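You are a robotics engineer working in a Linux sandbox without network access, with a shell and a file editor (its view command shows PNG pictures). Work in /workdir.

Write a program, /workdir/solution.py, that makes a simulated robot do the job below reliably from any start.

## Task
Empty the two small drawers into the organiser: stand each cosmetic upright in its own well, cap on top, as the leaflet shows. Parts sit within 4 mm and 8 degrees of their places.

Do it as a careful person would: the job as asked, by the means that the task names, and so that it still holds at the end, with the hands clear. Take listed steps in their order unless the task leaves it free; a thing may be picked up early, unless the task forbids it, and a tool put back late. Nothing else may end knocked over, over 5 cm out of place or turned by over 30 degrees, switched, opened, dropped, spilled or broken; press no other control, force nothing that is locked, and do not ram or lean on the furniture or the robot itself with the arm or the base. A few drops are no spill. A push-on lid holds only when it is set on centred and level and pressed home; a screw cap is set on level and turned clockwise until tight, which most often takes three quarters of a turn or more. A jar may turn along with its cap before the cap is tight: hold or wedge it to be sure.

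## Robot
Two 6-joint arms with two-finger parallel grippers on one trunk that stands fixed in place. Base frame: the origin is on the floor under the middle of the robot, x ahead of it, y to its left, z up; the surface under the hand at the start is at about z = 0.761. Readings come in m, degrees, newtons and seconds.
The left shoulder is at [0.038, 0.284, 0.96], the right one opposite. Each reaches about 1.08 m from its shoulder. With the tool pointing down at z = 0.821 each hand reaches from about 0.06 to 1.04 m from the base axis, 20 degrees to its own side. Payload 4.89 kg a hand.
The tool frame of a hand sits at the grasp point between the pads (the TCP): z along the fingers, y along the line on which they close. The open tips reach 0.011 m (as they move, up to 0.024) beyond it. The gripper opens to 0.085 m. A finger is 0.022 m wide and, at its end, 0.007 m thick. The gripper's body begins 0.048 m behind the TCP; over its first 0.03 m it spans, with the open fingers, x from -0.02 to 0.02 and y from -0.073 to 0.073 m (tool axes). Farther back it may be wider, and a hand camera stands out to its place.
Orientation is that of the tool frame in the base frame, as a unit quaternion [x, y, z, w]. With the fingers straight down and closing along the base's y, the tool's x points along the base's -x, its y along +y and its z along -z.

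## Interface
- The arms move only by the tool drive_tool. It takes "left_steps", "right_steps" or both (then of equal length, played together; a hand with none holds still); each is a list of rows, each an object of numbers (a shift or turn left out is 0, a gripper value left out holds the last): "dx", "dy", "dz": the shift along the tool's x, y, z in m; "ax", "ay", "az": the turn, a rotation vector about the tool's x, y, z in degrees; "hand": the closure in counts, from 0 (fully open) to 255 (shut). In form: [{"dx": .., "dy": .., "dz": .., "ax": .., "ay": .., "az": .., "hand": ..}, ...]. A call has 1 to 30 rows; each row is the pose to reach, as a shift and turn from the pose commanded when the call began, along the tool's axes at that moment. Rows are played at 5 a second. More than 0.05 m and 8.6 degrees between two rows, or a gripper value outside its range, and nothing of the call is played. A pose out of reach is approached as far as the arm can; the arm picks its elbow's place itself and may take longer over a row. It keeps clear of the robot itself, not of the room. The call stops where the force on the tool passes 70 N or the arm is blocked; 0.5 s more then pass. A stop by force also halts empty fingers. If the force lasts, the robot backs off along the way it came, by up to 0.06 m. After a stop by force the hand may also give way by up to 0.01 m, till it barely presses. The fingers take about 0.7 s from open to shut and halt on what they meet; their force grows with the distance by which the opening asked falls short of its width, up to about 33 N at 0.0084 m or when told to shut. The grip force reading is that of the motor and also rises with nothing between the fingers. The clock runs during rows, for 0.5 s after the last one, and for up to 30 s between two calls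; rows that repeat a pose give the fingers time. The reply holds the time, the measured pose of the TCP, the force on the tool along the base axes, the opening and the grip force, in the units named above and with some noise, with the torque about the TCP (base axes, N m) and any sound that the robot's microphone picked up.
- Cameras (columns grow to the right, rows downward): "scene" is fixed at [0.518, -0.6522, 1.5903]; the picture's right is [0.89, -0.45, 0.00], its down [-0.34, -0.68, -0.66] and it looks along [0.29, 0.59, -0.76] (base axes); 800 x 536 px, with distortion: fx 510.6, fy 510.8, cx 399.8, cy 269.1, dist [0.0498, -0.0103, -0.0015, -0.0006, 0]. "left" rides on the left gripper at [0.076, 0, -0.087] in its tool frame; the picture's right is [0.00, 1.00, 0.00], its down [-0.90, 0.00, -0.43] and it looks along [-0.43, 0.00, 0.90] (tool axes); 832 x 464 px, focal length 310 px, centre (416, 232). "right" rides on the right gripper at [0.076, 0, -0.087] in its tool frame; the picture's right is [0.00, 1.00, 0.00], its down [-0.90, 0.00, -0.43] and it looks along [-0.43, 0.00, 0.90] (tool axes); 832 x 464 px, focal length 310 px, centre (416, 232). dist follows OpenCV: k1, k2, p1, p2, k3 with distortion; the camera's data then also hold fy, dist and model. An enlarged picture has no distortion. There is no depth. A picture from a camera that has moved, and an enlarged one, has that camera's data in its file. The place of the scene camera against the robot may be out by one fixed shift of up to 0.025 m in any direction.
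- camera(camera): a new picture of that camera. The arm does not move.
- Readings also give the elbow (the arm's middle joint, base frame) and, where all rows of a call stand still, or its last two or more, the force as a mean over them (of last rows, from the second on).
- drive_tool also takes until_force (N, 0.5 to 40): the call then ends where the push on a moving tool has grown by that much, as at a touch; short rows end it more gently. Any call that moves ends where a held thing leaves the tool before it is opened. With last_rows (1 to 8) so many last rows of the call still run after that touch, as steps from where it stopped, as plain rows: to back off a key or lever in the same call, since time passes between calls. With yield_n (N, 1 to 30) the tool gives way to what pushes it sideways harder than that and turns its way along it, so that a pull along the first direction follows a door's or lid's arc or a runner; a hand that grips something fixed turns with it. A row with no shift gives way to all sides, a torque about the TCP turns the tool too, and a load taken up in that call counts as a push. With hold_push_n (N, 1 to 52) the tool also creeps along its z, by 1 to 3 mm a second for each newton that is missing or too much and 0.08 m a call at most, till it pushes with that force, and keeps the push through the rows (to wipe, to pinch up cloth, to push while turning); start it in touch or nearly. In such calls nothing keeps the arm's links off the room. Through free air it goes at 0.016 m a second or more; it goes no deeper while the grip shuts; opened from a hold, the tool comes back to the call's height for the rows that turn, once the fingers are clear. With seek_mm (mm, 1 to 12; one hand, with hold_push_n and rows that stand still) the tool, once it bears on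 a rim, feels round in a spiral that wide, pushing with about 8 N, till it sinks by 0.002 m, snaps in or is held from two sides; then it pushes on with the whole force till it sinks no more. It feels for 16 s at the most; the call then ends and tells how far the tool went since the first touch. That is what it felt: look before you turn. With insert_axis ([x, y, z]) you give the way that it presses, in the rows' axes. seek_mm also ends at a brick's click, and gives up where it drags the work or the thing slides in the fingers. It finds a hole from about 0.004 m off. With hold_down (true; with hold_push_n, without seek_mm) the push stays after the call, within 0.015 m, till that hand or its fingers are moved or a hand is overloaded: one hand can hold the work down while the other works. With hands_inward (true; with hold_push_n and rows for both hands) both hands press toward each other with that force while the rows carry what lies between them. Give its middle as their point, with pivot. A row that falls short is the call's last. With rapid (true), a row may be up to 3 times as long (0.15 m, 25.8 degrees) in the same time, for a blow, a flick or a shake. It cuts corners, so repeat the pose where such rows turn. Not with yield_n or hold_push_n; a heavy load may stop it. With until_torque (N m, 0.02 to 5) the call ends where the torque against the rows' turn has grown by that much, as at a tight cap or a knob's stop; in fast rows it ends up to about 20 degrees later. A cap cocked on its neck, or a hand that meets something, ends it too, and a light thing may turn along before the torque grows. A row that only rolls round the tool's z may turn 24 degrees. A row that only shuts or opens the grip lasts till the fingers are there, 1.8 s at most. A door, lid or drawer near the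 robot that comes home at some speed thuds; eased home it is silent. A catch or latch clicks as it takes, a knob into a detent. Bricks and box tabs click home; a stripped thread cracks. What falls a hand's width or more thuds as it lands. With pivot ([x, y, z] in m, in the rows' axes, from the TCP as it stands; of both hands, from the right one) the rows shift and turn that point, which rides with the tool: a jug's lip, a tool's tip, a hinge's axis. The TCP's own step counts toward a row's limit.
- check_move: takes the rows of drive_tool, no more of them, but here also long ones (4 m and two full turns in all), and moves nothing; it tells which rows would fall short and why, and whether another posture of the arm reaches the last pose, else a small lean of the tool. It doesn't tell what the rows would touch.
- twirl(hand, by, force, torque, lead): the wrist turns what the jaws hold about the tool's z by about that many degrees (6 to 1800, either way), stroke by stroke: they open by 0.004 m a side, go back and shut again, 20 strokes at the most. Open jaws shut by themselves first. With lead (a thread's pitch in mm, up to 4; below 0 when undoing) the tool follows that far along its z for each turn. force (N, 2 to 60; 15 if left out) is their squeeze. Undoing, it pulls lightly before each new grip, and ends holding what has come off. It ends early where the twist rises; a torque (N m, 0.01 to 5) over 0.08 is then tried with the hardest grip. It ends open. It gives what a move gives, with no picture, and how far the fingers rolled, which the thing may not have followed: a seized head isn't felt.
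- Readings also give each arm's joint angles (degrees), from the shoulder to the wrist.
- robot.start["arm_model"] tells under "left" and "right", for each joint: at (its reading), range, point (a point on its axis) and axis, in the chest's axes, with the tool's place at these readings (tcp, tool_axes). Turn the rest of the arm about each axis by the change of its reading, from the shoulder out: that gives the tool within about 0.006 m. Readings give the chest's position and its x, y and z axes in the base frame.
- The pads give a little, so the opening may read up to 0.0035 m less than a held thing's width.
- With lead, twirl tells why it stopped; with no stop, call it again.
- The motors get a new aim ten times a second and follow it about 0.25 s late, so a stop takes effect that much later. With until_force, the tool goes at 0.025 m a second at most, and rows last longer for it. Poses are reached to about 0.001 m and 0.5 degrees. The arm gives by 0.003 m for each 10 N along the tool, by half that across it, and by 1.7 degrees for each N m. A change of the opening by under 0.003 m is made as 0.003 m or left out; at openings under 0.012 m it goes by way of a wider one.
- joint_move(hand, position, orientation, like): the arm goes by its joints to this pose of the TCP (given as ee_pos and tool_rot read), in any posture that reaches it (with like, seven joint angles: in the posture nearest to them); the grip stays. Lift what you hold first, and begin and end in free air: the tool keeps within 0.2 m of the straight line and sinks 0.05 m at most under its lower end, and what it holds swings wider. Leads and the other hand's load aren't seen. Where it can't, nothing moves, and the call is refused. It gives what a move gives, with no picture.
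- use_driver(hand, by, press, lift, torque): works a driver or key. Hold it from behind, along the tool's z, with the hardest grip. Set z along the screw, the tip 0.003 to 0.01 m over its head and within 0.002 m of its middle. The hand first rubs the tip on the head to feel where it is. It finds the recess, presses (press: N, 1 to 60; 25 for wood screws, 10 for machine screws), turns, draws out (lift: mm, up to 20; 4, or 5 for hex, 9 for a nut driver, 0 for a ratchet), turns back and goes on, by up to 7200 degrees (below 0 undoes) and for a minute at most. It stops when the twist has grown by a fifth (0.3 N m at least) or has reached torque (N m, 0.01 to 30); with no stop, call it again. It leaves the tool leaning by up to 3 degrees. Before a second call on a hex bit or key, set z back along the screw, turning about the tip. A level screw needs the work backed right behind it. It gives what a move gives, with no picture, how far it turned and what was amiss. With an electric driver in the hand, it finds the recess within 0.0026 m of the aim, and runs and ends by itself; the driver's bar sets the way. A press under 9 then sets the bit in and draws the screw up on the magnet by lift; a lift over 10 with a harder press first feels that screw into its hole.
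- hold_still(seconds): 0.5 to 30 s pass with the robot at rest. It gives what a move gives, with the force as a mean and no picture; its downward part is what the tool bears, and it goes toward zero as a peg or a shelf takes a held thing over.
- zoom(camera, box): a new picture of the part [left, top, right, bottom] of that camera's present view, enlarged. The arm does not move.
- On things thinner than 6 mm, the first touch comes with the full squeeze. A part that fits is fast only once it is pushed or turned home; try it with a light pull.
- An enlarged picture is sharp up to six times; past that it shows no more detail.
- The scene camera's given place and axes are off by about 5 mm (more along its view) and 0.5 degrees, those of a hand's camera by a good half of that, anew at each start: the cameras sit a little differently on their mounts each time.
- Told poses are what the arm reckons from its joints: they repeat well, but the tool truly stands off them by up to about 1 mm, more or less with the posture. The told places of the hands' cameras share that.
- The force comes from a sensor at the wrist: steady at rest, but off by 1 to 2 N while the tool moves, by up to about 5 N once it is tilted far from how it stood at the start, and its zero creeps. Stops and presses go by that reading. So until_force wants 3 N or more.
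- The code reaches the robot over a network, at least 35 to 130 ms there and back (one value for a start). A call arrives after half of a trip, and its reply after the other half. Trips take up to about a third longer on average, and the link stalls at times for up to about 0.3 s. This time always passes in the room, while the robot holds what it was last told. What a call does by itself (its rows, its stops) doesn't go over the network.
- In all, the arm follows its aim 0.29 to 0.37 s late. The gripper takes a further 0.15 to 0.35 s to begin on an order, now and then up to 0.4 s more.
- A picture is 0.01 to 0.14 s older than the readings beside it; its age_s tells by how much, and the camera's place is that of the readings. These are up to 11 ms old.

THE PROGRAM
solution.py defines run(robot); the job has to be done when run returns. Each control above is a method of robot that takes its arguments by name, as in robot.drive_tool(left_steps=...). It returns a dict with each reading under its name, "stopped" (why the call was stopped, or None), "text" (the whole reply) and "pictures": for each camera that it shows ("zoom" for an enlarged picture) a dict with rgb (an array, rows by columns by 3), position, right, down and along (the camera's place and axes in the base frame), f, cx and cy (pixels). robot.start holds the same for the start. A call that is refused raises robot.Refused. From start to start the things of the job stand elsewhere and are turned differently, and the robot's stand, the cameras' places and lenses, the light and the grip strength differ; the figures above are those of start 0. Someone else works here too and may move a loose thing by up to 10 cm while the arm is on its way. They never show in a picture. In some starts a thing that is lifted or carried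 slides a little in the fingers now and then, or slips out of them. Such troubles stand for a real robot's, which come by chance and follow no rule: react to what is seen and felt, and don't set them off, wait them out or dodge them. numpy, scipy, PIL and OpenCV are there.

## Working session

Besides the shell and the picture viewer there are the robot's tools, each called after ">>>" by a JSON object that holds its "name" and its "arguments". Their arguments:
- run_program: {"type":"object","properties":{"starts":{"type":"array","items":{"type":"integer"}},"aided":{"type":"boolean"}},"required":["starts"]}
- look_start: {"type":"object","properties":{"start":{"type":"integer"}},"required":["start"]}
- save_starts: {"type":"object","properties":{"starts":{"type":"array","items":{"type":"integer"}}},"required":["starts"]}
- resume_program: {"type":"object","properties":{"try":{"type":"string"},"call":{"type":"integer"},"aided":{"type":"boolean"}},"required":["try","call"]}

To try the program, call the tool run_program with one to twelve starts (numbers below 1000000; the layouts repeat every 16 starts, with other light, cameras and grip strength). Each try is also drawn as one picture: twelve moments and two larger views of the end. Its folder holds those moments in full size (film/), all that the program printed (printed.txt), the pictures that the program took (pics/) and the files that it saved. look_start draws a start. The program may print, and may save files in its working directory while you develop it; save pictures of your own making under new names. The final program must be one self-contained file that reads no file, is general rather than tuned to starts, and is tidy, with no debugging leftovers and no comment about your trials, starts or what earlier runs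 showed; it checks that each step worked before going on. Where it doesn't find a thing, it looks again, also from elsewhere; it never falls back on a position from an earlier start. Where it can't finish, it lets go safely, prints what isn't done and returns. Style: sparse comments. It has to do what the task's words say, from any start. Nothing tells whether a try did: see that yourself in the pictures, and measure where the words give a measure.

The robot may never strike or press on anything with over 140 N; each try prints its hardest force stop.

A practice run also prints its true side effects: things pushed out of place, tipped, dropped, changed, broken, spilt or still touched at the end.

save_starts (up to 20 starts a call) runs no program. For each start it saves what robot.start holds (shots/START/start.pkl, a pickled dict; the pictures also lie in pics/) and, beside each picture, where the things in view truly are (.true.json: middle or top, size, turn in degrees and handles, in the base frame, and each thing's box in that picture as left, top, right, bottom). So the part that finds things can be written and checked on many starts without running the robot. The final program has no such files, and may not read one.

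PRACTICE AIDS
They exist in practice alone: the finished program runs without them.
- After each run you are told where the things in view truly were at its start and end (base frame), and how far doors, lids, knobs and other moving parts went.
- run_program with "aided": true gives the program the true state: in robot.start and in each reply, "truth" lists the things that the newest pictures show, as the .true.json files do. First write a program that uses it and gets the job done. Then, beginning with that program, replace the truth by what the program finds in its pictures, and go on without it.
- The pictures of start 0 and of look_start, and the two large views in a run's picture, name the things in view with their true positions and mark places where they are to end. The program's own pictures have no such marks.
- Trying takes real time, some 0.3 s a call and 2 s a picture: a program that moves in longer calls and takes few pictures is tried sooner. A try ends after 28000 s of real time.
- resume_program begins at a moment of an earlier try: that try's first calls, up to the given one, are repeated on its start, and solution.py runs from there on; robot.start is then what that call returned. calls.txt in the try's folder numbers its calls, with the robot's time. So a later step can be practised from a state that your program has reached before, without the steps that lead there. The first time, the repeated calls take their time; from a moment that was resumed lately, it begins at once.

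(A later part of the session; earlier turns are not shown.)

```bash
cd /workdir && cat src/4_*.py src/5_*.py
```

```text
# ---------------------------------------------------------------- pictures

EDGE_WAYS = 12


def blurred(image, sigma):
    if sigma < 5:
        return cv2.GaussianBlur(image, (0, 0), sigma)
    return cv2.pyrUp(blurred(cv2.pyrDown(image), sigma / 2), dstsize=image.shape[1::-1])


def sample(image, pixels):
    spots = np.asarray(pixels, np.float32).reshape(-1, pixels.shape[-2], 2)
    values = [cv2.remap(image, spots[i:i + 30000], None, cv2.INTER_LINEAR, borderMode=cv2.BORDER_REPLICATE)
              for i in range(0, len(spots), 30000)]
    return np.concatenate(values).reshape(pixels.shape[:-1] + image.shape[2:])


def told_pose(picture):
    axes = np.stack([picture["right"], picture["down"], picture["along"]], 1)
    return pose_of(Rotation.from_matrix(axes).as_matrix(), picture["position"])


class Camera:
    def __init__(self, robot, name, arm=None):
        self.robot, self.name, self.arm = robot, name, arm
        self.first = robot.start["pictures"][name]
        self.size = np.array(self.first["rgb"].shape[1::-1], float)
        self.seat = told_pose(self.first) if arm is None else inverse(arm.pose) @ told_pose(self.first)
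        self.mount_error = np.zeros(6)
        self.mount_doubt = np.repeat([0.003, 0.3 * DEG] if arm else [0.012, 0.5 * DEG], 3) * [1, 1, 2, 1, 1, 1]
        self.white = np.ones(3, np.float32)

    def pose(self):
        return (self.arm.pose @ self.seat if self.arm else self.seat) @ motion(self.mount_error)

    def pixels(self, points):
        local = apply(inverse(self.pose()), points)
        flat = np.clip(local[:, :2] / np.maximum(local[:, 2:], 0.01), -3, 3)
        flat *= 1 + self.first.get("dist", [0])[0] * dot(flat, flat)[:, None]
        return flat * self.first["f"] + [self.first["cx"], self.first["cy"]]

    def sees(self, points, balls):
        """The share of the points that are in view and that no ball hides."""
        eye = origin(self.pose())
        ahead = unit(points - eye) @ (balls[:, :3] - eye).T
        aside = norm(balls[:, :3] - eye) ** 2 - ahead ** 2
        blocked = (aside < balls[:, 3] ** 2) & (ahead > balls[:, 3]) & (ahead < norm(points - eye)[:, None])
        pixels = self.pixels(points)
        return (((pixels > 0) & (pixels < self.size)).all(1) & ~blocked.any(1)).mean()

    def box(self, points):
        """The part of the camera's view that holds the points, or None if they are out of it."""
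        size, pixels = self.size, self.pixels(points)
        low, high = np.maximum(pixels.min(0), 0), np.minimum(pixels.max(0), size)
        if (high - low < 8).any():
            return None
        half = size / 2 * np.clip(((high - low) / size).max(), 1 / 6, 1)
        middle = np.clip((low + high) / 2, half, size - half)
        return np.clip(np.r_[middle - half, middle + half].round(), 0, np.tile(size, 2)).astype(int).tolist()


class View:
    """One picture, with the balls of the robot that may stand in front of things."""

    def __init__(self, camera, picture, balls):
        self.camera, self.rgb, self.balls = camera, np.asarray(picture["rgb"]), balls
        self.told = told_pose(picture)
        self.focal = np.array([picture["f"], picture.get("fy", picture["f"])])
        self.centre = np.array([picture["cx"], picture["cy"]]) - 0.5
        self.size = np.array(self.rgb.shape[1::-1])
        self.mount()

    def mount(self):
        self.pose = self.told @ motion(self.camera.mount_error)

    @property
    def eye(self):
        return origin(self.pose)

    def project(self, points, pose=None):
        pose = self.pose if pose is None else pose
        local = (points - origin(pose)) @ pose[:3, :3]
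        return self.centre + self.focal * local[..., :2] / np.maximum(local[..., 2:], 0.005)

    def project_from(self, poses, points):
        """Where points appear that are given in the frame of each pose."""
        local = np.float32(inverse(self.pose) @ poses)
        x, y, z = np.moveaxis(local[:, :3, :3] @ np.swapaxes(np.float32(points), -1, -2) + local[:, :3, 3:], 1, 0)
        z = np.maximum(z, 0.005)
        return np.stack([float(c) + float(f) * u / z for c, f, u in zip(self.centre, self.focal, (x, y))], -1)

    def ray(self, pixel):
        return unit(vectors(*np.moveaxis((pixel - self.centre) / self.focal, -1, 0), 1) @ self.pose[:3, :3].T)

    def at_height(self, pixel, height):
        ray = self.ray(pixel)
        return self.eye + ray * ((height - self.eye[2]) / np.minimum(ray[..., 2], -0.01))[..., None]

    def scale(self, point):
        """Pixels to the metre at that point."""
        return self.focal[0] / max((point - self.eye) @ axis(self.pose), 0.05)

    def across(self, points, tangents):
        """Where edges through the points appear, and their normals in the picture."""
        pixels = self.project(points)
        along = unit(self.project(points + 1e-4 * tangents) - pixels)
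        return pixels, vectors(along[..., 1], -along[..., 0])

    @cached_property
    def depth(self):
        """How far each pixel sees before it meets the robot."""
        depth = np.full(self.rgb.shape[:2], 9, np.float32)
        balls = self.balls[(self.balls[:, :3] - self.eye) @ axis(self.pose) > self.balls[:, 3]]
        distances = norm(balls[:, :3] - self.eye) - balls[:, 3]
        sight = unit(balls[:, None, :3] - self.eye)
        side = unit(np.cross(sight, self.pose[:3, 1]))
        ring = outline((1, 1))[0]
        rims = ring[:, :1] * side + ring[:, 1:2] * np.cross(sight, side)
        shapes = self.project(balls[:, None, :3] + (balls[:, None, 3:] + 0.0015) * rims)
        for i in np.argsort(-distances):
            cv2.fillConvexPoly(depth, np.clip(shapes[i], -9999, 9999).astype(np.int32), float(distances[i]))
        depth[:2] = depth[-2:] = depth[:, :2] = depth[:, -2:] = 0
        return depth

    def free(self, point):
        """A mask of the pixels in which the robot hides nothing as far away as the point."""
        return (self.depth > norm(point - self.eye)).astype(np.float32)

    def shows(self, points, solids):
        column, row = np.moveaxis(np.clip(self.project(points), 0, self.size - 1).round().astype(int), -1, 0)
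        return (self.depth[row, column] > norm(points - self.eye)) & ~hidden(points, self.eye, solids)

    @cached_property
    def logs(self):
        return np.log(blurred(self.rgb.astype(np.float32), 0.8) + 12)

    @cached_property
    def whiteness(self):
        return self.logs.min(2)

    @cached_property
    def woodness(self):
        return self.logs[..., 0] - self.logs[..., 2]

    @cached_property
    def edge_gaps(self):
        """Quarter pixels to the nearest edge, in one map below the other for each direction of edge."""
        image = np.sqrt(blurred(self.rgb.astype(np.float32), 1.1) + 8)
        dx, dy = (cv2.Sobel(image, cv2.CV_32F, *order, scale=100) for order in ((1, 0), (0, 1)))
        facing = np.arctan2(2 * dot(dx, dy), dot(dx, dx) - dot(dy, dy))
        size = np.sqrt(dot(dx, dx) + dot(dy, dy))
        grain = max(np.percentile(size[::3, ::3], 35), 10)
        edges = cv2.Canny(np.int16(size * np.cos(facing / 2)), np.int16(size * np.sin(facing / 2)),
                          2.4 * grain, 4.5 * grain, L2gradient=True) > 0
        gaps = [cv2.distanceTransform(np.uint8(~edges | (np.cos(facing - angle) < 0.75)), cv2.DIST_L2, 3)
                for angle in np.arange(EDGE_WAYS, dtype=np.float32) * 2 * np.pi / EDGE_WAYS]
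        return np.vstack([cv2.convertScaleAbs(gap, alpha=4) for gap in gaps])

    @cached_property
    def hsv(self):
        hue, saturation, value = cv2.split(cv2.cvtColor(
            blurred(self.rgb.astype(np.float32), 1) / np.float32(self.camera.white), cv2.COLOR_RGB2HSV))
        return hue, saturation * value / (value + 4), value

    def likeness(self, colour, near):
        """For each pixel, from 0 to 1, how well it goes with the colour."""
        hue, saturation, value = self.hsv
        if colour == "black":
            return 1 / (1 + np.square(np.square(value / 45)))
        if colour == "grey":
            return np.exp(-np.square(saturation / 0.3)) * np.clip(value / 40 - 1, 0, 1)
        if colour == "ribbed":
            size = max(MM * self.scale(near), 1)
            ripple = np.abs(blurred(self.whiteness, 0.3 * size) - blurred(self.whiteness, size))
            dull = blurred(np.clip(3 - saturation / 0.17, 0, 1), size)
            return np.clip(blurred(ripple * dull, 1.5 * size) / 0.07 - 0.25, 0, 1)
        usual_hue, usual_saturation = COLOURS[colour]
        off = 180 - np.abs(180 - np.abs(hue - usual_hue))
        return np.exp(-np.square(off * usual_saturation / 8) - np.square((saturation / usual_saturation - 1) / 0.4))
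# ---------------------------------------------------------------- organiser, drawers and leaflet

# Points on edges, the way across each toward its darker side, and the way along it.
Edges = namedtuple("Edges", "points outward along")


def edges_of(points, outward):
    return Edges(points, outward, np.cross(outward, UP))


def organiser_edges():
    """The rims of the wells, then the outline of the tiers, and how many of them are rims."""
    points, outward = [], []
    for item in ITEMS:
        rim, normals = outline(item.half + WELL_PLAY + CHAMFER)
        points.append(rim + item.well + WELL_DEPTH * UP)
        outward.append(-normals)
    rims = sum(map(len, points))
    border, normals = rectangle(1.5 * PITCH, 2 * PITCH, 24)
    border[:, 2] = np.take(TIERS, np.clip((1.5 - border[:, 0] / PITCH).astype(int), 0, 2))
    return edges_of(np.vstack(points + [border]), np.vstack(outward + [normals])), rims


def organiser_solids(pose):
    return [block(pose, ((0.5 - row) * PITCH, (1.5 - row) * PITCH), (-2 * PITCH, 2 * PITCH), (0, top))
            for row, top in enumerate(TIERS)]


def drawer_walls(pose):
    x, y = DRAWER_HALF
    height = (-DRAWER_FLOOR, DRAWER_RIM)
    walls = [block(pose, (s * x, s * (x + WALL)), (-y - WALL, y + WALL), height) for s in (1, -1)]
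    walls += [block(pose, (-x, x), (s * y, s * (y + WALL)), height) for s in (1, -1)]
    return walls + [block(pose, (-x - 0.018, -x - 0.004), (-y - 0.01, y + 0.01), (-DRAWER_FLOOR, DRAWER_FRONT)),
                    block(pose, (-x - 0.033, -x - 0.018), (-0.008, 0.008), (0.011, 0.027))]


def leaflet_solids(pose):
    """The leaflet, the chest that it stands on, and the chest's handles."""
    x, y = LEAFLET_HALF
    foot = shift(*origin(pose @ shift(-x, 0, 0))) @ yaw(heading(pose[:3, 1]) - np.pi / 2)
    return [block(pose, (-x, x), (-y, y), (-0.004, 0.002)), block(foot, (0, 0.2), (-y, y), (-0.005, 0.002)),
            block(foot, (0.025, 0.3), (-0.175, 0.175), (-0.2, 0)), block(foot, (-0.005, 0.03), (-0.06, 0.06), (-0.13, 0))]


def drawer_edges(pose, eye):
    """Where the lining ends, as seen from the eye: at a far wall's foot or a near wall's rim."""
    points, outward = rectangle(*DRAWER_HALF, 16)
    near = dot(apply(inverse(pose), eye[None]) - points, outward) > 0
    points[:, 2] = near * np.where(outward[:, 0] < 0, DRAWER_FRONT, DRAWER_RIM)
    return edges_of(points, -outward)


def contrast_score(views, channel, edges_in, reach, near):
    """A score for poses: how surely the channel falls across the edges, within reach of them."""
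    prepared = [(view, blurred(getattr(view, channel), max(0.5, 0.5 * reach * view.scale(near))),
                 view.free(near), edges_in(view)) for view in views]

    def score(poses):
        total = seen = whole = 0
        for view, image, free, edges in prepared:
            inner = view.project(apply(poses, edges.points - reach * edges.outward))
            outer = view.project(apply(poses, edges.points + reach * edges.outward))
            weight = sample(free, inner) * sample(free, outer)
            total = total + (weight * np.tanh((sample(image, inner) - sample(image, outer)) / 0.35)).sum(-1)
            seen, whole = seen + weight.sum(-1), whole + len(edges.points)
        return total / (0.8 * seen + 0.2 * whole)

    return score


def align(views, channel, edges_in, guesses, spread, reaches):
    """The best of the guesses, refined from coarse to fine, and its score."""
    near = origin(guesses).mean(0)
    scores = [contrast_score(views, channel, edges_in, reach, near) for reach in reaches]
    rating = np.concatenate([scores[0](part) for part in np.array_split(guesses, len(guesses) // 2000 + 1)])
    results = []
    for _ in range(3):
        pose = guesses[rating.argmax()]
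        rating[norm(origin(guesses) - origin(pose)) < 0.03] = -np.inf
        for score, reach in zip(scores, reaches):
            pose, value = optimise(score, pose, np.array(spread) * reach / reaches[0], rounds=10, count=90)
        results.append((pose, value))
    return max(results, key=lambda result: result[1])


def guess_organiser(views):
    edges, rims = organiser_edges()
    border = Edges(*(part[rims + 1::3] for part in edges))
    x, y, angle = grid(np.arange(0.6, 1.1, 0.015), np.arange(-0.5, 0.5, 0.015), np.arange(-30, 31, 10) * DEG)
    return align(views, "whiteness", lambda view: border, shift(x, y, ROUGH_HEIGHT) @ yaw(angle),
                 [0.01, 0.01, 0, 0, 0, 5 * DEG], (0.014, 0.008))[0]


def find_drawer(views, organiser, side):
    x, y, angle = grid(np.arange(-0.25, 0.15, 0.015), side * np.arange(0.23, 0.45, 0.015),
                       np.arange(-24, 25, 8) * DEG)
    guesses = organiser @ shift(x, y, DRAWER_FLOOR) @ yaw(angle)
    spread = [0.01, 0.01, 0, 0, 0, 4 * DEG]
    rough = align(views, "woodness", lambda view: drawer_edges(guesses[len(guesses) // 2], view.eye),
                  guesses, spread, (0.012, 0.006))[0]
    return align(views, "woodness", lambda view: drawer_edges(rough, view.eye),
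                 rough[None], spread, (0.008, 0.004, 0.002))


def find_leaflet(views, organiser):
    edges = edges_of(*rectangle(*LEAFLET_HALF, 10))
    x, y, z, angle, slope = RANDOM.uniform([0.15, -0.2, 0.15, -25 * DEG, 45 * DEG],
                                           [0.40, 0.2, 0.35, 25 * DEG, 75 * DEG], (20000, 5)).T
    guesses = organiser @ shift(x, y, z) @ yaw(angle) @ pitch(-slope)
    return align(views, "whiteness", lambda view: edges, guesses,
                 [0.02, 0.02, 0.02, 3 * DEG, 6 * DEG, 6 * DEG], (0.025, 0.012, 0.006, 0.003))


def match_organiser(view, camera_pose, organiser, reach, solids):
    """Pair the organiser's edges with those in the picture, within reach pixels."""
    edges, rims = organiser_edges()
    points = apply(organiser, edges.points)
    pixels = view.project(points, camera_pose)
    normals = view.across(points, edges.along @ organiser[:3, :3].T)[1]
    # A chamfer shows as two edges close together.
    lower = view.project(apply(organiser, edges.points + CHAMFER * (edges.outward - UP)), camera_pose)
    gap = np.maximum(dot(lower - pixels, normals), 0) * (np.arange(len(points)) < rims)
    offsets = np.arange(-reach, reach + 0.01, 0.2)

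    def fall(at):
        before, after = (sample(view.whiteness, pixels[:, None] + (at + s)[..., None] * normals[:, None])
                         for s in (-0.7, 0.7))
        return np.sqrt(np.maximum(np.exp(before) - np.exp(after), 0))

    strength = fall(offsets[None]) + fall(offsets + gap[:, None])
    best = strength.argmax(1)
    visible = view.shows(points, solids)
    good = visible & (strength.max(1) > 3) & (best > 0) & (best < len(offsets) - 1)
    found = pixels + offsets[best, None] * normals
    return edges.points[good], found[good], normals[good], int(visible.sum())


def misfit(view, camera_pose, organiser, match):
    points, found, normals, _ = match
    return dot(view.project(apply(organiser, points), camera_pose) - found, normals)


def register(view, organiser, doubt, solids=()):
    """Fit the organiser to one picture, given the doubt in its pose.

    Returns the pose that it seems to have, the matched edges and the share of edges that agree.
    """
    scale = view.scale(origin(organiser))
    step = np.zeros(6)
    for reach in np.geomspace(max(3 * MM * scale, 4), 2.5, 4):
        match = match_organiser(view, view.pose, organiser @ motion(step * doubt), reach, solids)

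        def residuals(s):
            return np.r_[misfit(view, view.pose, organiser @ motion(s * doubt), match), s]

        step = least_squares(residuals, step, loss="cauchy", f_scale=reach / 3, max_nfev=15).x
    pose = organiser @ motion(step * doubt)
    agreeing = (np.abs(misfit(view, view.pose, pose, match)) < max(0.8, 0.4 * MM * scale)).sum()
    return pose, match, agreeing / max(match[3], 30)


def acquire(view, guess, solids=()):
    """Register the organiser in a picture from a guess that may be centimetres out."""
    edges = Edges(*(part[::2] for part in organiser_edges()[0]))
    span = np.arange(-0.04, 0.041, 0.005)
    x, y, angle = grid(span, span, np.arange(-9, 10, 3) * DEG)
    pose = align([view], "whiteness", lambda _: edges, guess @ shift(x, y, 0) @ yaw(angle),
                 [0.005, 0.005, 0.005, 0, 0, 2 * DEG], (0.005, 0.003))[0]
    return register(view, pose, np.repeat([0.01, 1 * DEG], 3), solids)


def calibrate(matches, organiser):
    """Solve for the organiser's pose and for how each camera sits on its mount."""
    cameras = list(dict.fromkeys(view.camera for view, _ in matches))

    def unpack(numbers):
        errors = {c: numbers[4 + 6 * i:10 + 6 * i] * c.mount_doubt for i, c in enumerate(cameras)}
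        return organiser @ shift(*numbers[:3] * MM) @ yaw(numbers[3] * DEG), errors

    def residuals(numbers):
        pose, errors = unpack(numbers)
        return np.concatenate([misfit(view, view.told @ motion(errors[view.camera]), pose, match)
                               for view, match in matches] + [numbers[4:] * 0.2] * 25)

    fit = least_squares(residuals, np.zeros(4 + 6 * len(cameras)), loss="soft_l1", f_scale=0.5)
    pose, errors = unpack(fit.x)
    for camera, error in errors.items():
        camera.mount_error = error
    for view, _ in matches:
        view.mount()
    return pose


def balance(view, organiser):
    """Take the camera's white from the organiser's top."""
    row, y = grid(np.arange(3), np.array([-1.1, -0.9, -0.1, 0.1, 0.9, 1.1]) * PITCH)
    points = np.vstack([vectors((1 - row + x) * PITCH, y, np.take(TIERS, row)) for x in (-0.4, 0.4)])
    pixels = view.project(apply(organiser, points))
    colours = sample(blurred(view.rgb.astype(np.float32), 2), pixels)
    usable = (colours.max(1) < 245) & (colours.min(1) > 70) & (sample(view.free(origin(organiser)), pixels) > 0.9)
    return colours[usable] / colours[usable].mean(1, keepdims=True)
```

```bash
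cd /workdir && cat src/6_*.py src/7_*.py
```

```text
# ---------------------------------------------------------------- finding the cosmetics

Find = namedtuple("Find", "pose merit")


def edge_marks(part, eyes):
    """Points on a part's rims and flanks as seen from each eye, and the piece of edge that each stands for."""
    ring, outward = outline(part.half)
    shares = np.linspace(0, 1, 2 * int((part.high - part.low) / 0.005) + 3)[1::2]
    points = [part.at(ring, share) for share in (0, 1)]
    pieces = [np.cross(outward, UP) * 0.12 * part.half.sum()] * 2
    for side in (1, -1):
        angle = heading(eyes) + side * np.arccos(np.minimum(part.rounding / norm(eyes[..., :2]), 1))
        out = vectors(np.cos(angle), np.sin(angle), 0)
        flank = np.sign(out) * np.r_[part.half - part.rounding, 0] + part.rounding * out
        points += [part.at(flank, share) for share in shares]
        pieces += [(part.at(flank, 1) - part.at(flank, 0)) / len(shares)] * len(shares)
    return [np.hstack([np.broadcast_to(a, (len(eyes),) + a.shape[-2:]) for a in marks]) for marks in (points, pieces)]


def skin_marks(part):
    """Points on a part's surface, and normals as long as the area that each stands for."""
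    ring, outward = outline(part.half)
    side = outward * (part.high - part.low) * part.half.sum() * np.pi / 32
    end = np.tile(UP * part.half.prod() * np.pi / 4, (4, 1))
    points = [part.at(ring, share) for share in (0.25, 0.75)] + [part.at(0.6 * ring[::4], share) for share in (0, 1)]
    return np.vstack(points), np.vstack([side, side, -end, end])


class Evidence:
    """What one picture says for poses of one cosmetic near a given place."""

    def __init__(self, view, item, near, solids):
        self.view, self.item, self.solids = view, item, solids
        self.scale = view.scale(near)
        self.key = item.looks[0].colour
        self.maps = {colour: view.likeness(colour, near)
                     for colour in {part.colour for part in item.looks} - {None, "glass"}}
        self.opaque = [part.solid(np.eye(4), 0.3 * MM, part.taper) for part in item.looks if part.colour != "glass"]

    def spots(self):
        """Pixels in the middle of patches of the key colour, the plainest first."""
        size = 0.55 * self.item.looks[0].half.max() * self.scale
        heat = blurred(self.maps[self.key], size) - 0.7 * blurred(self.maps[self.key], 4 * size)
        peaks = (heat == cv2.dilate(heat, np.ones((2 * int(2 * size) + 1,) * 2))) & (heat > 0.08)
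        return np.argwhere(peaks)[np.argsort(-heat[peaks]), ::-1]

    def judge(self, poses, reach):
        """A function that rates poses close to these: sums of agreement and of weight for each kind of mark."""
        view = self.view
        eyes = apply(inverse(poses), view.eye[None])
        solids = in_sight(self.solids, self.item.middle(poses), view.eye, 0.6 * self.item.length)

        def weights(points, amount):
            amount = amount * ~hidden(points, eyes, self.opaque)
            return amount * view.shows(apply(poses, points), solids) / (amount.sum(-1, keepdims=True) + 1e-9)

        def gather(marks, parts, along):
            colours = np.concatenate([[part.colour] * mark[0].shape[-2] for part, mark in zip(parts, marks)])
            return [np.concatenate(column, along) for column in zip(*marks)] + [colours]

        points, pieces, edge_colours = gather([edge_marks(part, eyes) for part in self.item.looks], self.item.looks, 1)
        normals = np.cross(pieces, unit(points - eyes))
        edge_weights = weights(points, norm(normals) * np.where(edge_colours == "glass", 0.5, 1))
        points, normals, edge_weights, edge_colours = (
            np.compress(edge_weights.any(0) | (np.arange(len(edge_colours)) == 0), marks, min(marks.ndim - 1, 1))
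            for marks in (points, normals, edge_weights, edge_colours))
        across = (view.project_from(poses, points + unit(normals) * max(reach, 1.2 * MM))
                  - view.project_from(poses, points))
        layer = np.float32(vectors(0, (heading(across) * EDGE_WAYS / np.pi).round() % EDGE_WAYS * view.size[1]))
        key = edge_colours == self.key
        painted = [part for part in self.item.looks if part.colour in self.maps]
        skin, areas, colours = gather([skin_marks(part) for part in painted], painted, 0)
        facing = np.maximum(dot(unit(areas), unit(eyes - skin)), 0)
        skin_weights = weights(skin, norm(areas) * facing ** 2)
        kinds = [edge_weights, edge_weights[:, key], skin_weights, skin_weights * (colours == self.key)]

        def rate(poses):
            pixels = view.project_from(poses, points)
            gaps = sample(view.edge_gaps, pixels + layer) / max(4 * reach * self.scale, 4)
            inner, outer = (sample(self.maps[self.key], pixels[:, key] + s * across[:, key]) for s in (1, -1))
            pixels = view.project_from(poses, skin)
            paint = np.zeros(pixels.shape[:-1])
            for colour, likeness in self.maps.items():
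                paint[:, colours == colour] = sample(likeness, pixels[:, colours == colour])
            values = [1 / (1 + gaps ** 2), np.abs(inner - outer), paint, paint]
            return np.array([np.broadcast_arrays(dot(value, kind), kind.sum(-1)) for value, kind in zip(values, kinds)])

        return rate


def in_sight(solids, points, eye, margin):
    """Those of the solids that come near a line from the eye to one of the points."""
    lines = eye + (points - eye) * np.linspace(0.6, 1, 9)[:, None, None]
    return [solid for solid in solids if distance_to(lines, [solid], margin).min() < margin]


def merit(evidence, poses, reach):
    """A score from 0 to 1 for poses close to these, over all pictures."""
    judges = [piece.judge(poses, reach) for piece in evidence]

    def score(poses):
        sums = sum(judge(poses) for judge in judges)
        edges, key_edges, paint, key_paint = sums[:, 0] / (sums[:, 1] + np.array([[0.08], [0.02], [0.04], [0.01]]))
        edges = edges * np.minimum(0.5 + 0.5 * sums[0, 1], 1)
        return (0.8 * edges + 0.2 * key_edges) ** 0.6 * (0.1 + 0.45 * paint + 0.45 * key_paint) ** 0.4

    return score


def climb(evidence, poses, count):
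    """Nudge each pose along the table toward a better score, and keep that many of the best."""
    item, score = evidence[0].item, merit(evidence, poses, 0.002)
    lengthwise = axis(poses) * [1, 1, 0] * (item.looks[0].high - item.looks[0].low)
    rating = score(poses)
    for size in np.geomspace(1, 0.4, 8):
        x, y, along, angle = RANDOM.standard_normal((4, len(poses))) * size
        middle = item.middle(poses)
        trial = moved(shift(0.004 * x, 0.004 * y, 0) @ yaw(4 * DEG * angle) @ moved(poses, -middle),
                      middle + 0.25 * along[:, None] * lengthwise)
        tried = score(trial)
        poses, rating = np.where((tried > rating)[:, None, None], trial, poses), np.maximum(tried, rating)
    best = np.argsort(-rating)[:count]
    return poses[best], rating[best]


def refine(evidence, pose, spread, reaches, cost=lambda poses: 0):
    """The best pose near this one, from coarse to fine."""
    item = evidence[0].item

    def settled(poses):
        return unspun(poses, pose) if item.round else poses

    for level, reach in enumerate(reaches):
        score = merit(evidence, pose[None], reach)
        pose = settled(optimise(lambda poses: score(settled(poses)) - cost(poses), pose, np.array(spread) / 3 ** level,
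                                rounds=9, count=120 if level else 300, about=UP * item.length / 2)[0])
    return Find(pose, float(merit(evidence, pose[None], 0.0007)(pose[None])[0]))


class Table:
    """What is known of the table and of the things on it."""

    def __init__(self, organiser):
        self.organiser, self.board = organiser, organiser @ shift(-0.078, 0, 0)
        self.drawers, self.where = {}, {}
        # Until the table is mapped, the hands stay well above it and in front of the leaflet.
        self.furniture = [block(organiser, (-0.32, 0.6), (-1, 1), (-0.1, 0.11)),
                          block(organiser, (0.1, 0.6), (-1, 1), (0, 0.6))]

    def spot(self, x, y, z=0.0):
        return origin(self.organiser @ shift(x, y, z))

    def region(self, x, y, z=(0.0, 0.06)):
        return self.spot(*grid(x, y, z))

    def seat(self, item):
        return self.organiser @ shift(*item.well)

    def floors(self):
        x, y = BOARD_HALF
        floors = [block(self.board, (-0.3, 0.8), (-1.2, 1.2), (-0.2, -BOARD_THICKNESS)),
                  block(self.board, (-x, x), (-y, y), (-0.05, 0))]
        x, y = DRAWER_HALF
        return floors + [block(pose, (-x, x), (-y, y), (-0.05, 0)) for pose in self.drawers.values()]

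    def fixtures(self):
        return organiser_solids(self.organiser) + [wall for pose in self.drawers.values() for wall in drawer_walls(pose)]

    def things(self, but=None):
        return [solid for item, pose in self.where.items() if item is not but for solid in item.solids(pose)]

    def obstacles(self, but=None):
        return self.fixtures() + self.furniture + self.things(but)

    def support(self, points):
        """The height of the surface under each point."""
        heights = np.full(points.shape[:-1], self.board[2, 3] - BOARD_THICKNESS)
        for solid in self.floors() + organiser_solids(self.organiser):
            over = (np.abs((points - origin(solid.pose)) @ solid.pose[:3, :2]) < solid.half[:2]).all(-1)
            heights = np.where(over, np.maximum(heights, solid.pose[2, 3] + solid.half[2]), heights)
        return heights

    def put(self, item, poses):
        return moved(poses, (self.support(item.middle(poses)) - item.lowest(poses))[..., None] * UP)

    def taken(self, points, but):
        return distance_to(points, self.things(but), 0.01) < 0.004

    def covers(self, points):
        x, y, _ = apply(inverse(self.board), points).T
        return (x > -0.25) & (x < 0.29) & (np.abs(y) < 0.56)

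    def guesses(self, evidence):
        """Resting poses that would explain the patches of the cosmetic's key colour."""
        view, item, key = evidence.view, evidence.item, evidence.item.looks[0]
        pixels = evidence.spots()
        pixels = pixels[self.covers(view.at_height(pixels, self.board[2, 3] + 0.02))][:6, None]
        ways = item.resting(24)
        height = np.full((len(pixels), len(ways)), self.board[2, 3] + 0.02)
        to_key = axis(ways) * (0.4 * key.low + 0.6 * key.high)
        for _ in range(3):
            poses = self.put(item, moved(ways, view.at_height(pixels, height) - to_key))
            height = (origin(poses) + to_key)[..., 2]
        return poses.reshape(-1, 4, 4)

    def evidence(self, item, views, near):
        return [Evidence(view, item, near, self.fixtures() + self.things(item)) for view in views]

    def locate(self, item, views, near):
        """Likely poses of the cosmetic in the pictures, the best first."""
        evidence = self.evidence(item, views, near)
        if not evidence:
            return []
        known = [self.where.get(item, self.seat(item)), self.seat(item)]
        poses = np.concatenate([known] + [self.guesses(piece) for piece in evidence])
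        for count in (150, 50):
            poses, rating = climb(evidence, poses, count)
        rating[self.taken(item.middle(poses), item)] = 0
        finds = []
        least = max(0.7 * rating.max(), 0.2)
        while len(finds) < 5 and rating.max() >= least:
            pose = poses[rating.argmax()]
            rating[(norm(origin(poses) - origin(pose)) < 0.008) & (axis(poses) @ axis(pose) > 0.9)
                   & (item.round | (np.abs(poses[:, :3, 0] @ pose[:3, 0]) > 0.8))] = 0
            finds.append(refine(evidence, pose, [0.003, 0.003, 0, 0, 0, 5 * DEG], (0.001,)))
        finds.sort(key=lambda find: -find.merit)
        return [self.polish(evidence, find.pose) for find in finds[:1]] + finds[1:]

    def polish(self, evidence, pose):
        """Fit a resting pose finely, and let it lean if the pictures clearly say so."""
        item = evidence[0].item
        flat = refine(evidence, pose, [0.001, 0.001, 0, 0, 0, 1.5 * DEG], (0.0005,))
        if sum(piece.view.shows(item.corners(pose), piece.solids).any() for piece in evidence) < 2:
            return flat
        floor = self.support(item.corners(pose)).min() - 0.001
        free = refine(evidence, flat.pose, np.repeat([0.002, 7 * DEG], 3), (0.0015, 0.0006),
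                      lambda poses: 50 * np.maximum(floor - item.lowest(poses), 0))
        return free if free.merit > flat.merit + 0.04 else flat
# ---------------------------------------------------------------- moving and looking about

SURE, LIKELY = 0.55, 0.5


class Cell:
    """The robot and what it knows of the table."""

    def __init__(self, robot):
        self.robot = robot
        self.arms = [Arm(robot, "left"), Arm(robot, "right")]
        self.scene = Camera(robot, "scene")
        self.camera = {arm: Camera(robot, arm.side, arm) for arm in self.arms}
        self.cameras = [self.scene, *self.camera.values()]
        self.table = Table(guess_organiser([View(camera, camera.first, self.robot_balls()) for camera in self.cameras]))
        self.rest, self.away = {}, {}

    def other(self, arm):
        return self.arms[arm is self.arms[0]]

    def robot_balls(self):
        return np.vstack([arm.balls(arm.pose, arm.opening) for arm in self.arms])

    def around(self, arm, but=None):
        other = self.other(arm)
        return self.table.obstacles(but) + self.table.floors() + other.solids(other.pose)

    def picture(self, camera, points):
        box = camera.box(points)
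        if box is None:
            return []
        reply = self.robot.zoom(camera=camera.name, box=box)
        return [View(camera, reply["pictures"]["zoom"], self.robot_balls())]

    def route(self, arm, goal, opening, load=None, item=None):
        """Poses that lead to the goal through free air; load is what the hand holds, as balls."""
        solids = self.around(arm, item)

        def gaps(poses):
            balls = arm.balls(poses, opening)
            if load is not None:
                balls = np.concatenate([balls, place_balls(poses, load)], -2)
            return clearance(balls, solids)

        def detour(pose, lift, back):
            x, y, _ = origin(pose)
            return pose_of(pose[:3, :3], [min(x, far - back), y, top + lift])

        ends = np.array([arm.pose, goal])
        end_gaps = gaps(ends) - 0.002
        far, _, top = origin(ends).max(0)
        sizes = product((0, 0.02, 0.04, 0.07, 0.1, 0.16), (0, 0.04, 0.08, 0.13, 0.2))
        ways = [[]] + [[detour(pose, *size) for pose in ends]
                       for size in sorted(sizes, key=lambda size: 2.5 * size[0] + size[1])]
        best = (-0.008, None)
        for way in ways:
            stops = [arm.pose] + [pose for pose in way if arm.slack(pose) > 0] + [goal]
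            poses = np.concatenate([arm.sweep(a, b) for a, b in zip(stops, stops[1:])])
            from_ends = norm(origin(poses)[:, None] - origin(ends))
            spare = (gaps(poses) - np.minimum(0.018, (end_gaps + 0.15 * from_ends).min(1))).min()
            if spare >= 0:
                return poses
            best = max(best, (spare, poses), key=lambda option: option[0])
        if best[1] is None or gaps(best[1]).min() < min(0.003, end_gaps.min()):
            raise Trouble(f"no free way for the {arm.side} arm")
        return best[1]

    def travel(self, arm, goal, opening=None, load=None, item=None):
        distance, angle = apart(arm.pose, goal)
        if distance < 0.003 and angle < 1 * DEG and (opening is None or abs(opening - arm.opening) < 0.003):
            return
        stopped = arm.drive(self.route(arm, goal, max(arm.opening, opening or 0), load, item), opening)
        if stopped:
            raise Trouble(f"the {arm.side} arm stopped: {stopped}")

    def viewpoint(self, arm, target, distance, tilt, roll=0.0, bearing=None):
        """A clear pose that aims the arm's camera at the target, as near as can be to the one described."""
        bearing = heading(target - arm.base) if bearing is None else bearing
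        off = np.array(grid(np.arange(-40, 41, 10) * DEG, np.arange(-20, 41, 5) * DEG, [-0.05, 0, 0.05, 0.1]))
        poses = yaw(bearing + off[0]) @ pitch(np.pi - tilt - off[1]) @ yaw(roll)
        eyes = poses @ self.camera[arm].seat
        poses = moved(poses, target - origin(eyes) - (distance + off[2])[:, None] * axis(eyes))
        order = np.argsort(norm(off.T * [1, 1, 5]))
        poses = poses[order[arm.slack(poses[order]) > 8 * DEG]]
        solids = self.around(arm)
        for first in range(0, len(poses), 20):
            some = poses[first:first + 20]
            clear = clearance(arm.balls(some, FULL_OPENING), solids) > 0.025
            if clear.any():
                return some[clear.argmax()]
        raise Trouble(f"no place to look from for the {arm.side} arm")

    def find_organiser(self):
        """Locate the organiser from several sides, which also tells how the cameras are mounted."""
        table = self.table
        matches = []

        def count(camera):
            return sum(view.camera is camera for view, _ in matches)

        def look(camera):
            frame = table.region((-0.11, 0, 0.11), (-0.14, 0, 0.14), (0.01, 0.06))
            if camera is self.scene and (count(camera) or camera.sees(frame, self.robot_balls()) < 0.8):
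                return
            for view in self.picture(camera, frame):
                seen, match, share = acquire(view, table.organiser)
                if share > 0.6:
                    if not matches:
                        table.organiser = shift(*origin(seen)) @ yaw(heading(seen[:3, 0]))
                    matches.append((view, match))

        look(self.scene)
        for arm in self.arms:
            self.travel(arm, self.viewpoint(arm, table.spot(-0.1, -arm.inward * 0.36), 0.46, 5 * DEG, bearing=0))
        for arm in self.arms:
            self.away[arm] = arm.pose
            for tilt, roll in ((45, 80), (0, 0), (15, -80)):
                self.travel(arm, self.viewpoint(arm, table.spot(0, 0, 0.04), 0.33, tilt * DEG, arm.inward * roll * DEG))
                look(self.camera[arm])
            self.rest[arm] = self.viewpoint(arm, table.spot(-0.02, 0, 0.04), 0.48, 30 * DEG,
                                            bearing=heading(table.organiser[:3, 0]) + arm.inward * 58 * DEG)
            self.travel(arm, self.rest[arm])
            look(self.camera[arm])
            look(self.scene)
            self.travel(arm, self.away[arm])
            look(self.scene)
        if any(count(camera) < 2 for camera in self.camera.values()):
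            raise Trouble("the organiser was not found")
        for _ in range(2):
            table.organiser = calibrate(matches, table.organiser)
            matches = [(view, match_organiser(view, view.pose, table.organiser, 3, ())) for view, _ in matches]
        for camera in self.cameras:
            whites = [white for view, _ in matches if view.camera is camera for white in balance(view, table.organiser)]
            if len(whites) > 2:
                camera.white = np.median(whites, 0)

    def close_ups(self, item, pose, cameras, margin=0.02):
        balls = self.robot_balls()
        spine = item.balls(pose)[:, :3]
        return [view for camera in cameras if camera.sees(spine, balls) > 0.25
                for view in self.picture(camera, item.corners(pose, margin))]

    def well_views(self, item, pose):
        """Pictures of the cosmetic and its well, each placed by how the organiser appears in it."""
        table, balls, views = self.table, self.robot_balls(), []
        frame = np.vstack([item.corners(pose, 0.008),
                           apply(table.seat(item), vectors(*grid((-0.04, 0.04), (-0.04, 0.04), WELL_DEPTH)))])
        for camera in self.cameras:
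            if camera.sees(item.balls(pose)[:, :3], balls) < 0.25:
                continue
            for view in self.picture(camera, frame):
                seen, _, share = register(view, table.organiser, np.repeat([0.001, 0.15 * DEG], 3), table.things())
                if share > 0.4:
                    view.pose = table.organiser @ inverse(seen) @ view.pose
                    views.append(view)
        if not views:
            raise Trouble("the organiser is no longer where it was")
        return views

    def overview(self, arm, y, swing, x=-0.02):
        """A picture by this arm of the stretch of table round that place."""
        target = self.table.spot(x, y)
        bearing = arm.inward * swing
        self.travel(arm, self.viewpoint(arm, target, 0.42, abs(swing) / 5, bearing=bearing), FULL_OPENING)
        return self.picture(self.camera[arm], self.table.region((x - 0.21, x + 0.17), (y - 0.15, y + 0.15), (0, 0.04)))

    def identify(self, items, stretches):
        """Find the cosmetics in groups of pictures; a doubtful find has to stand a closer look."""
        table = self.table
        doubtful = {}
        for item in items:
            finds = sorted((find for views, near in stretches for find in table.locate(item, views, near)),
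                           key=lambda find: -find.merit)
            table.where.pop(item, None)
            if finds and finds[0].merit > SURE:
                table.where[item] = finds[0].pose
            else:
                doubtful[item] = [find.pose for find in finds if find.merit > 0.3]
        for item, poses in doubtful.items():
            tried = []
            for pose in poses:
                middle = item.middle(pose)
                if len(tried) == 4 or table.taken(middle, item) or any(norm(middle - place) < 0.03 for place in tried):
                    continue
                tried.append(middle)
                if self.confirm(item, pose, self.cameras):
                    break

    def confirm(self, item, pose, cameras):
        """Look closely for the cosmetic near the pose, and note where it is."""
        finds = self.table.locate(item, self.close_ups(item, pose, cameras), item.middle(pose))
        found = bool(finds) and finds[0].merit > LIKELY
        if found:
            self.table.where[item] = finds[0].pose
        return found

    def map_table(self):
        table = self.table
        back = table.region((0.15, 0.4), (-0.3, 0.35), (0, 0.45))
        leaflet_views, stretches = self.picture(self.scene, back), []
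        for arm in self.arms:
            self.travel(arm, self.rest[arm])
            leaflet_views += self.picture(self.camera[arm], back)
            y = -0.27 * arm.inward
            views = self.overview(arm, y, 50 * DEG) + self.overview(arm, y, 0)
            drawer, score = find_drawer(views, table.organiser, -arm.inward)
            if score < 0.45:
                views += self.overview(arm, y, 25 * DEG, x=-0.1)
                drawer, score = find_drawer(views, table.organiser, -arm.inward)
            if score < 0.4:
                raise Trouble(f"the {arm.side} drawer was not found")
            table.drawers[arm] = drawer
            views += self.picture(self.scene, table.region((-0.23, 0.15), (y - 0.15, y + 0.15)))
            stretches.append((views, origin(drawer)))
        leaflet, score = find_leaflet(leaflet_views, table.organiser)
        table.furniture = leaflet_solids(leaflet) if score > 0.45 else table.furniture[1:]
        self.identify(ITEMS, stretches)

    def search(self, item):
        """Look for a cosmetic all over the table, nearest to where it last was first."""
        table = self.table
        last = origin(inverse(table.organiser) @ table.where.get(item, table.organiser))[1]
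        looks = [(y, arm, swing * DEG, x) for swing, x in ((0, -0.02), (50, -0.02), (20, 0.1), (-30, -0.1))
                 for y in sorted((-0.27, 0, 0.27), key=lambda y: abs(y - last))
                 for arm in self.arms if arm.inward * y <= 0]
        for y, arm, swing, x in looks:
            self.travel(self.other(arm), self.rest[self.other(arm)], FULL_OPENING)
            views = self.overview(arm, y, swing, x)
            views += self.picture(self.scene, table.region((x - 0.21, x + 0.17), (y - 0.15, y + 0.15)))
            self.identify([item], [(views, table.spot(x, y))])
            if item in table.where:
                return
        raise Trouble("it was not found")
```

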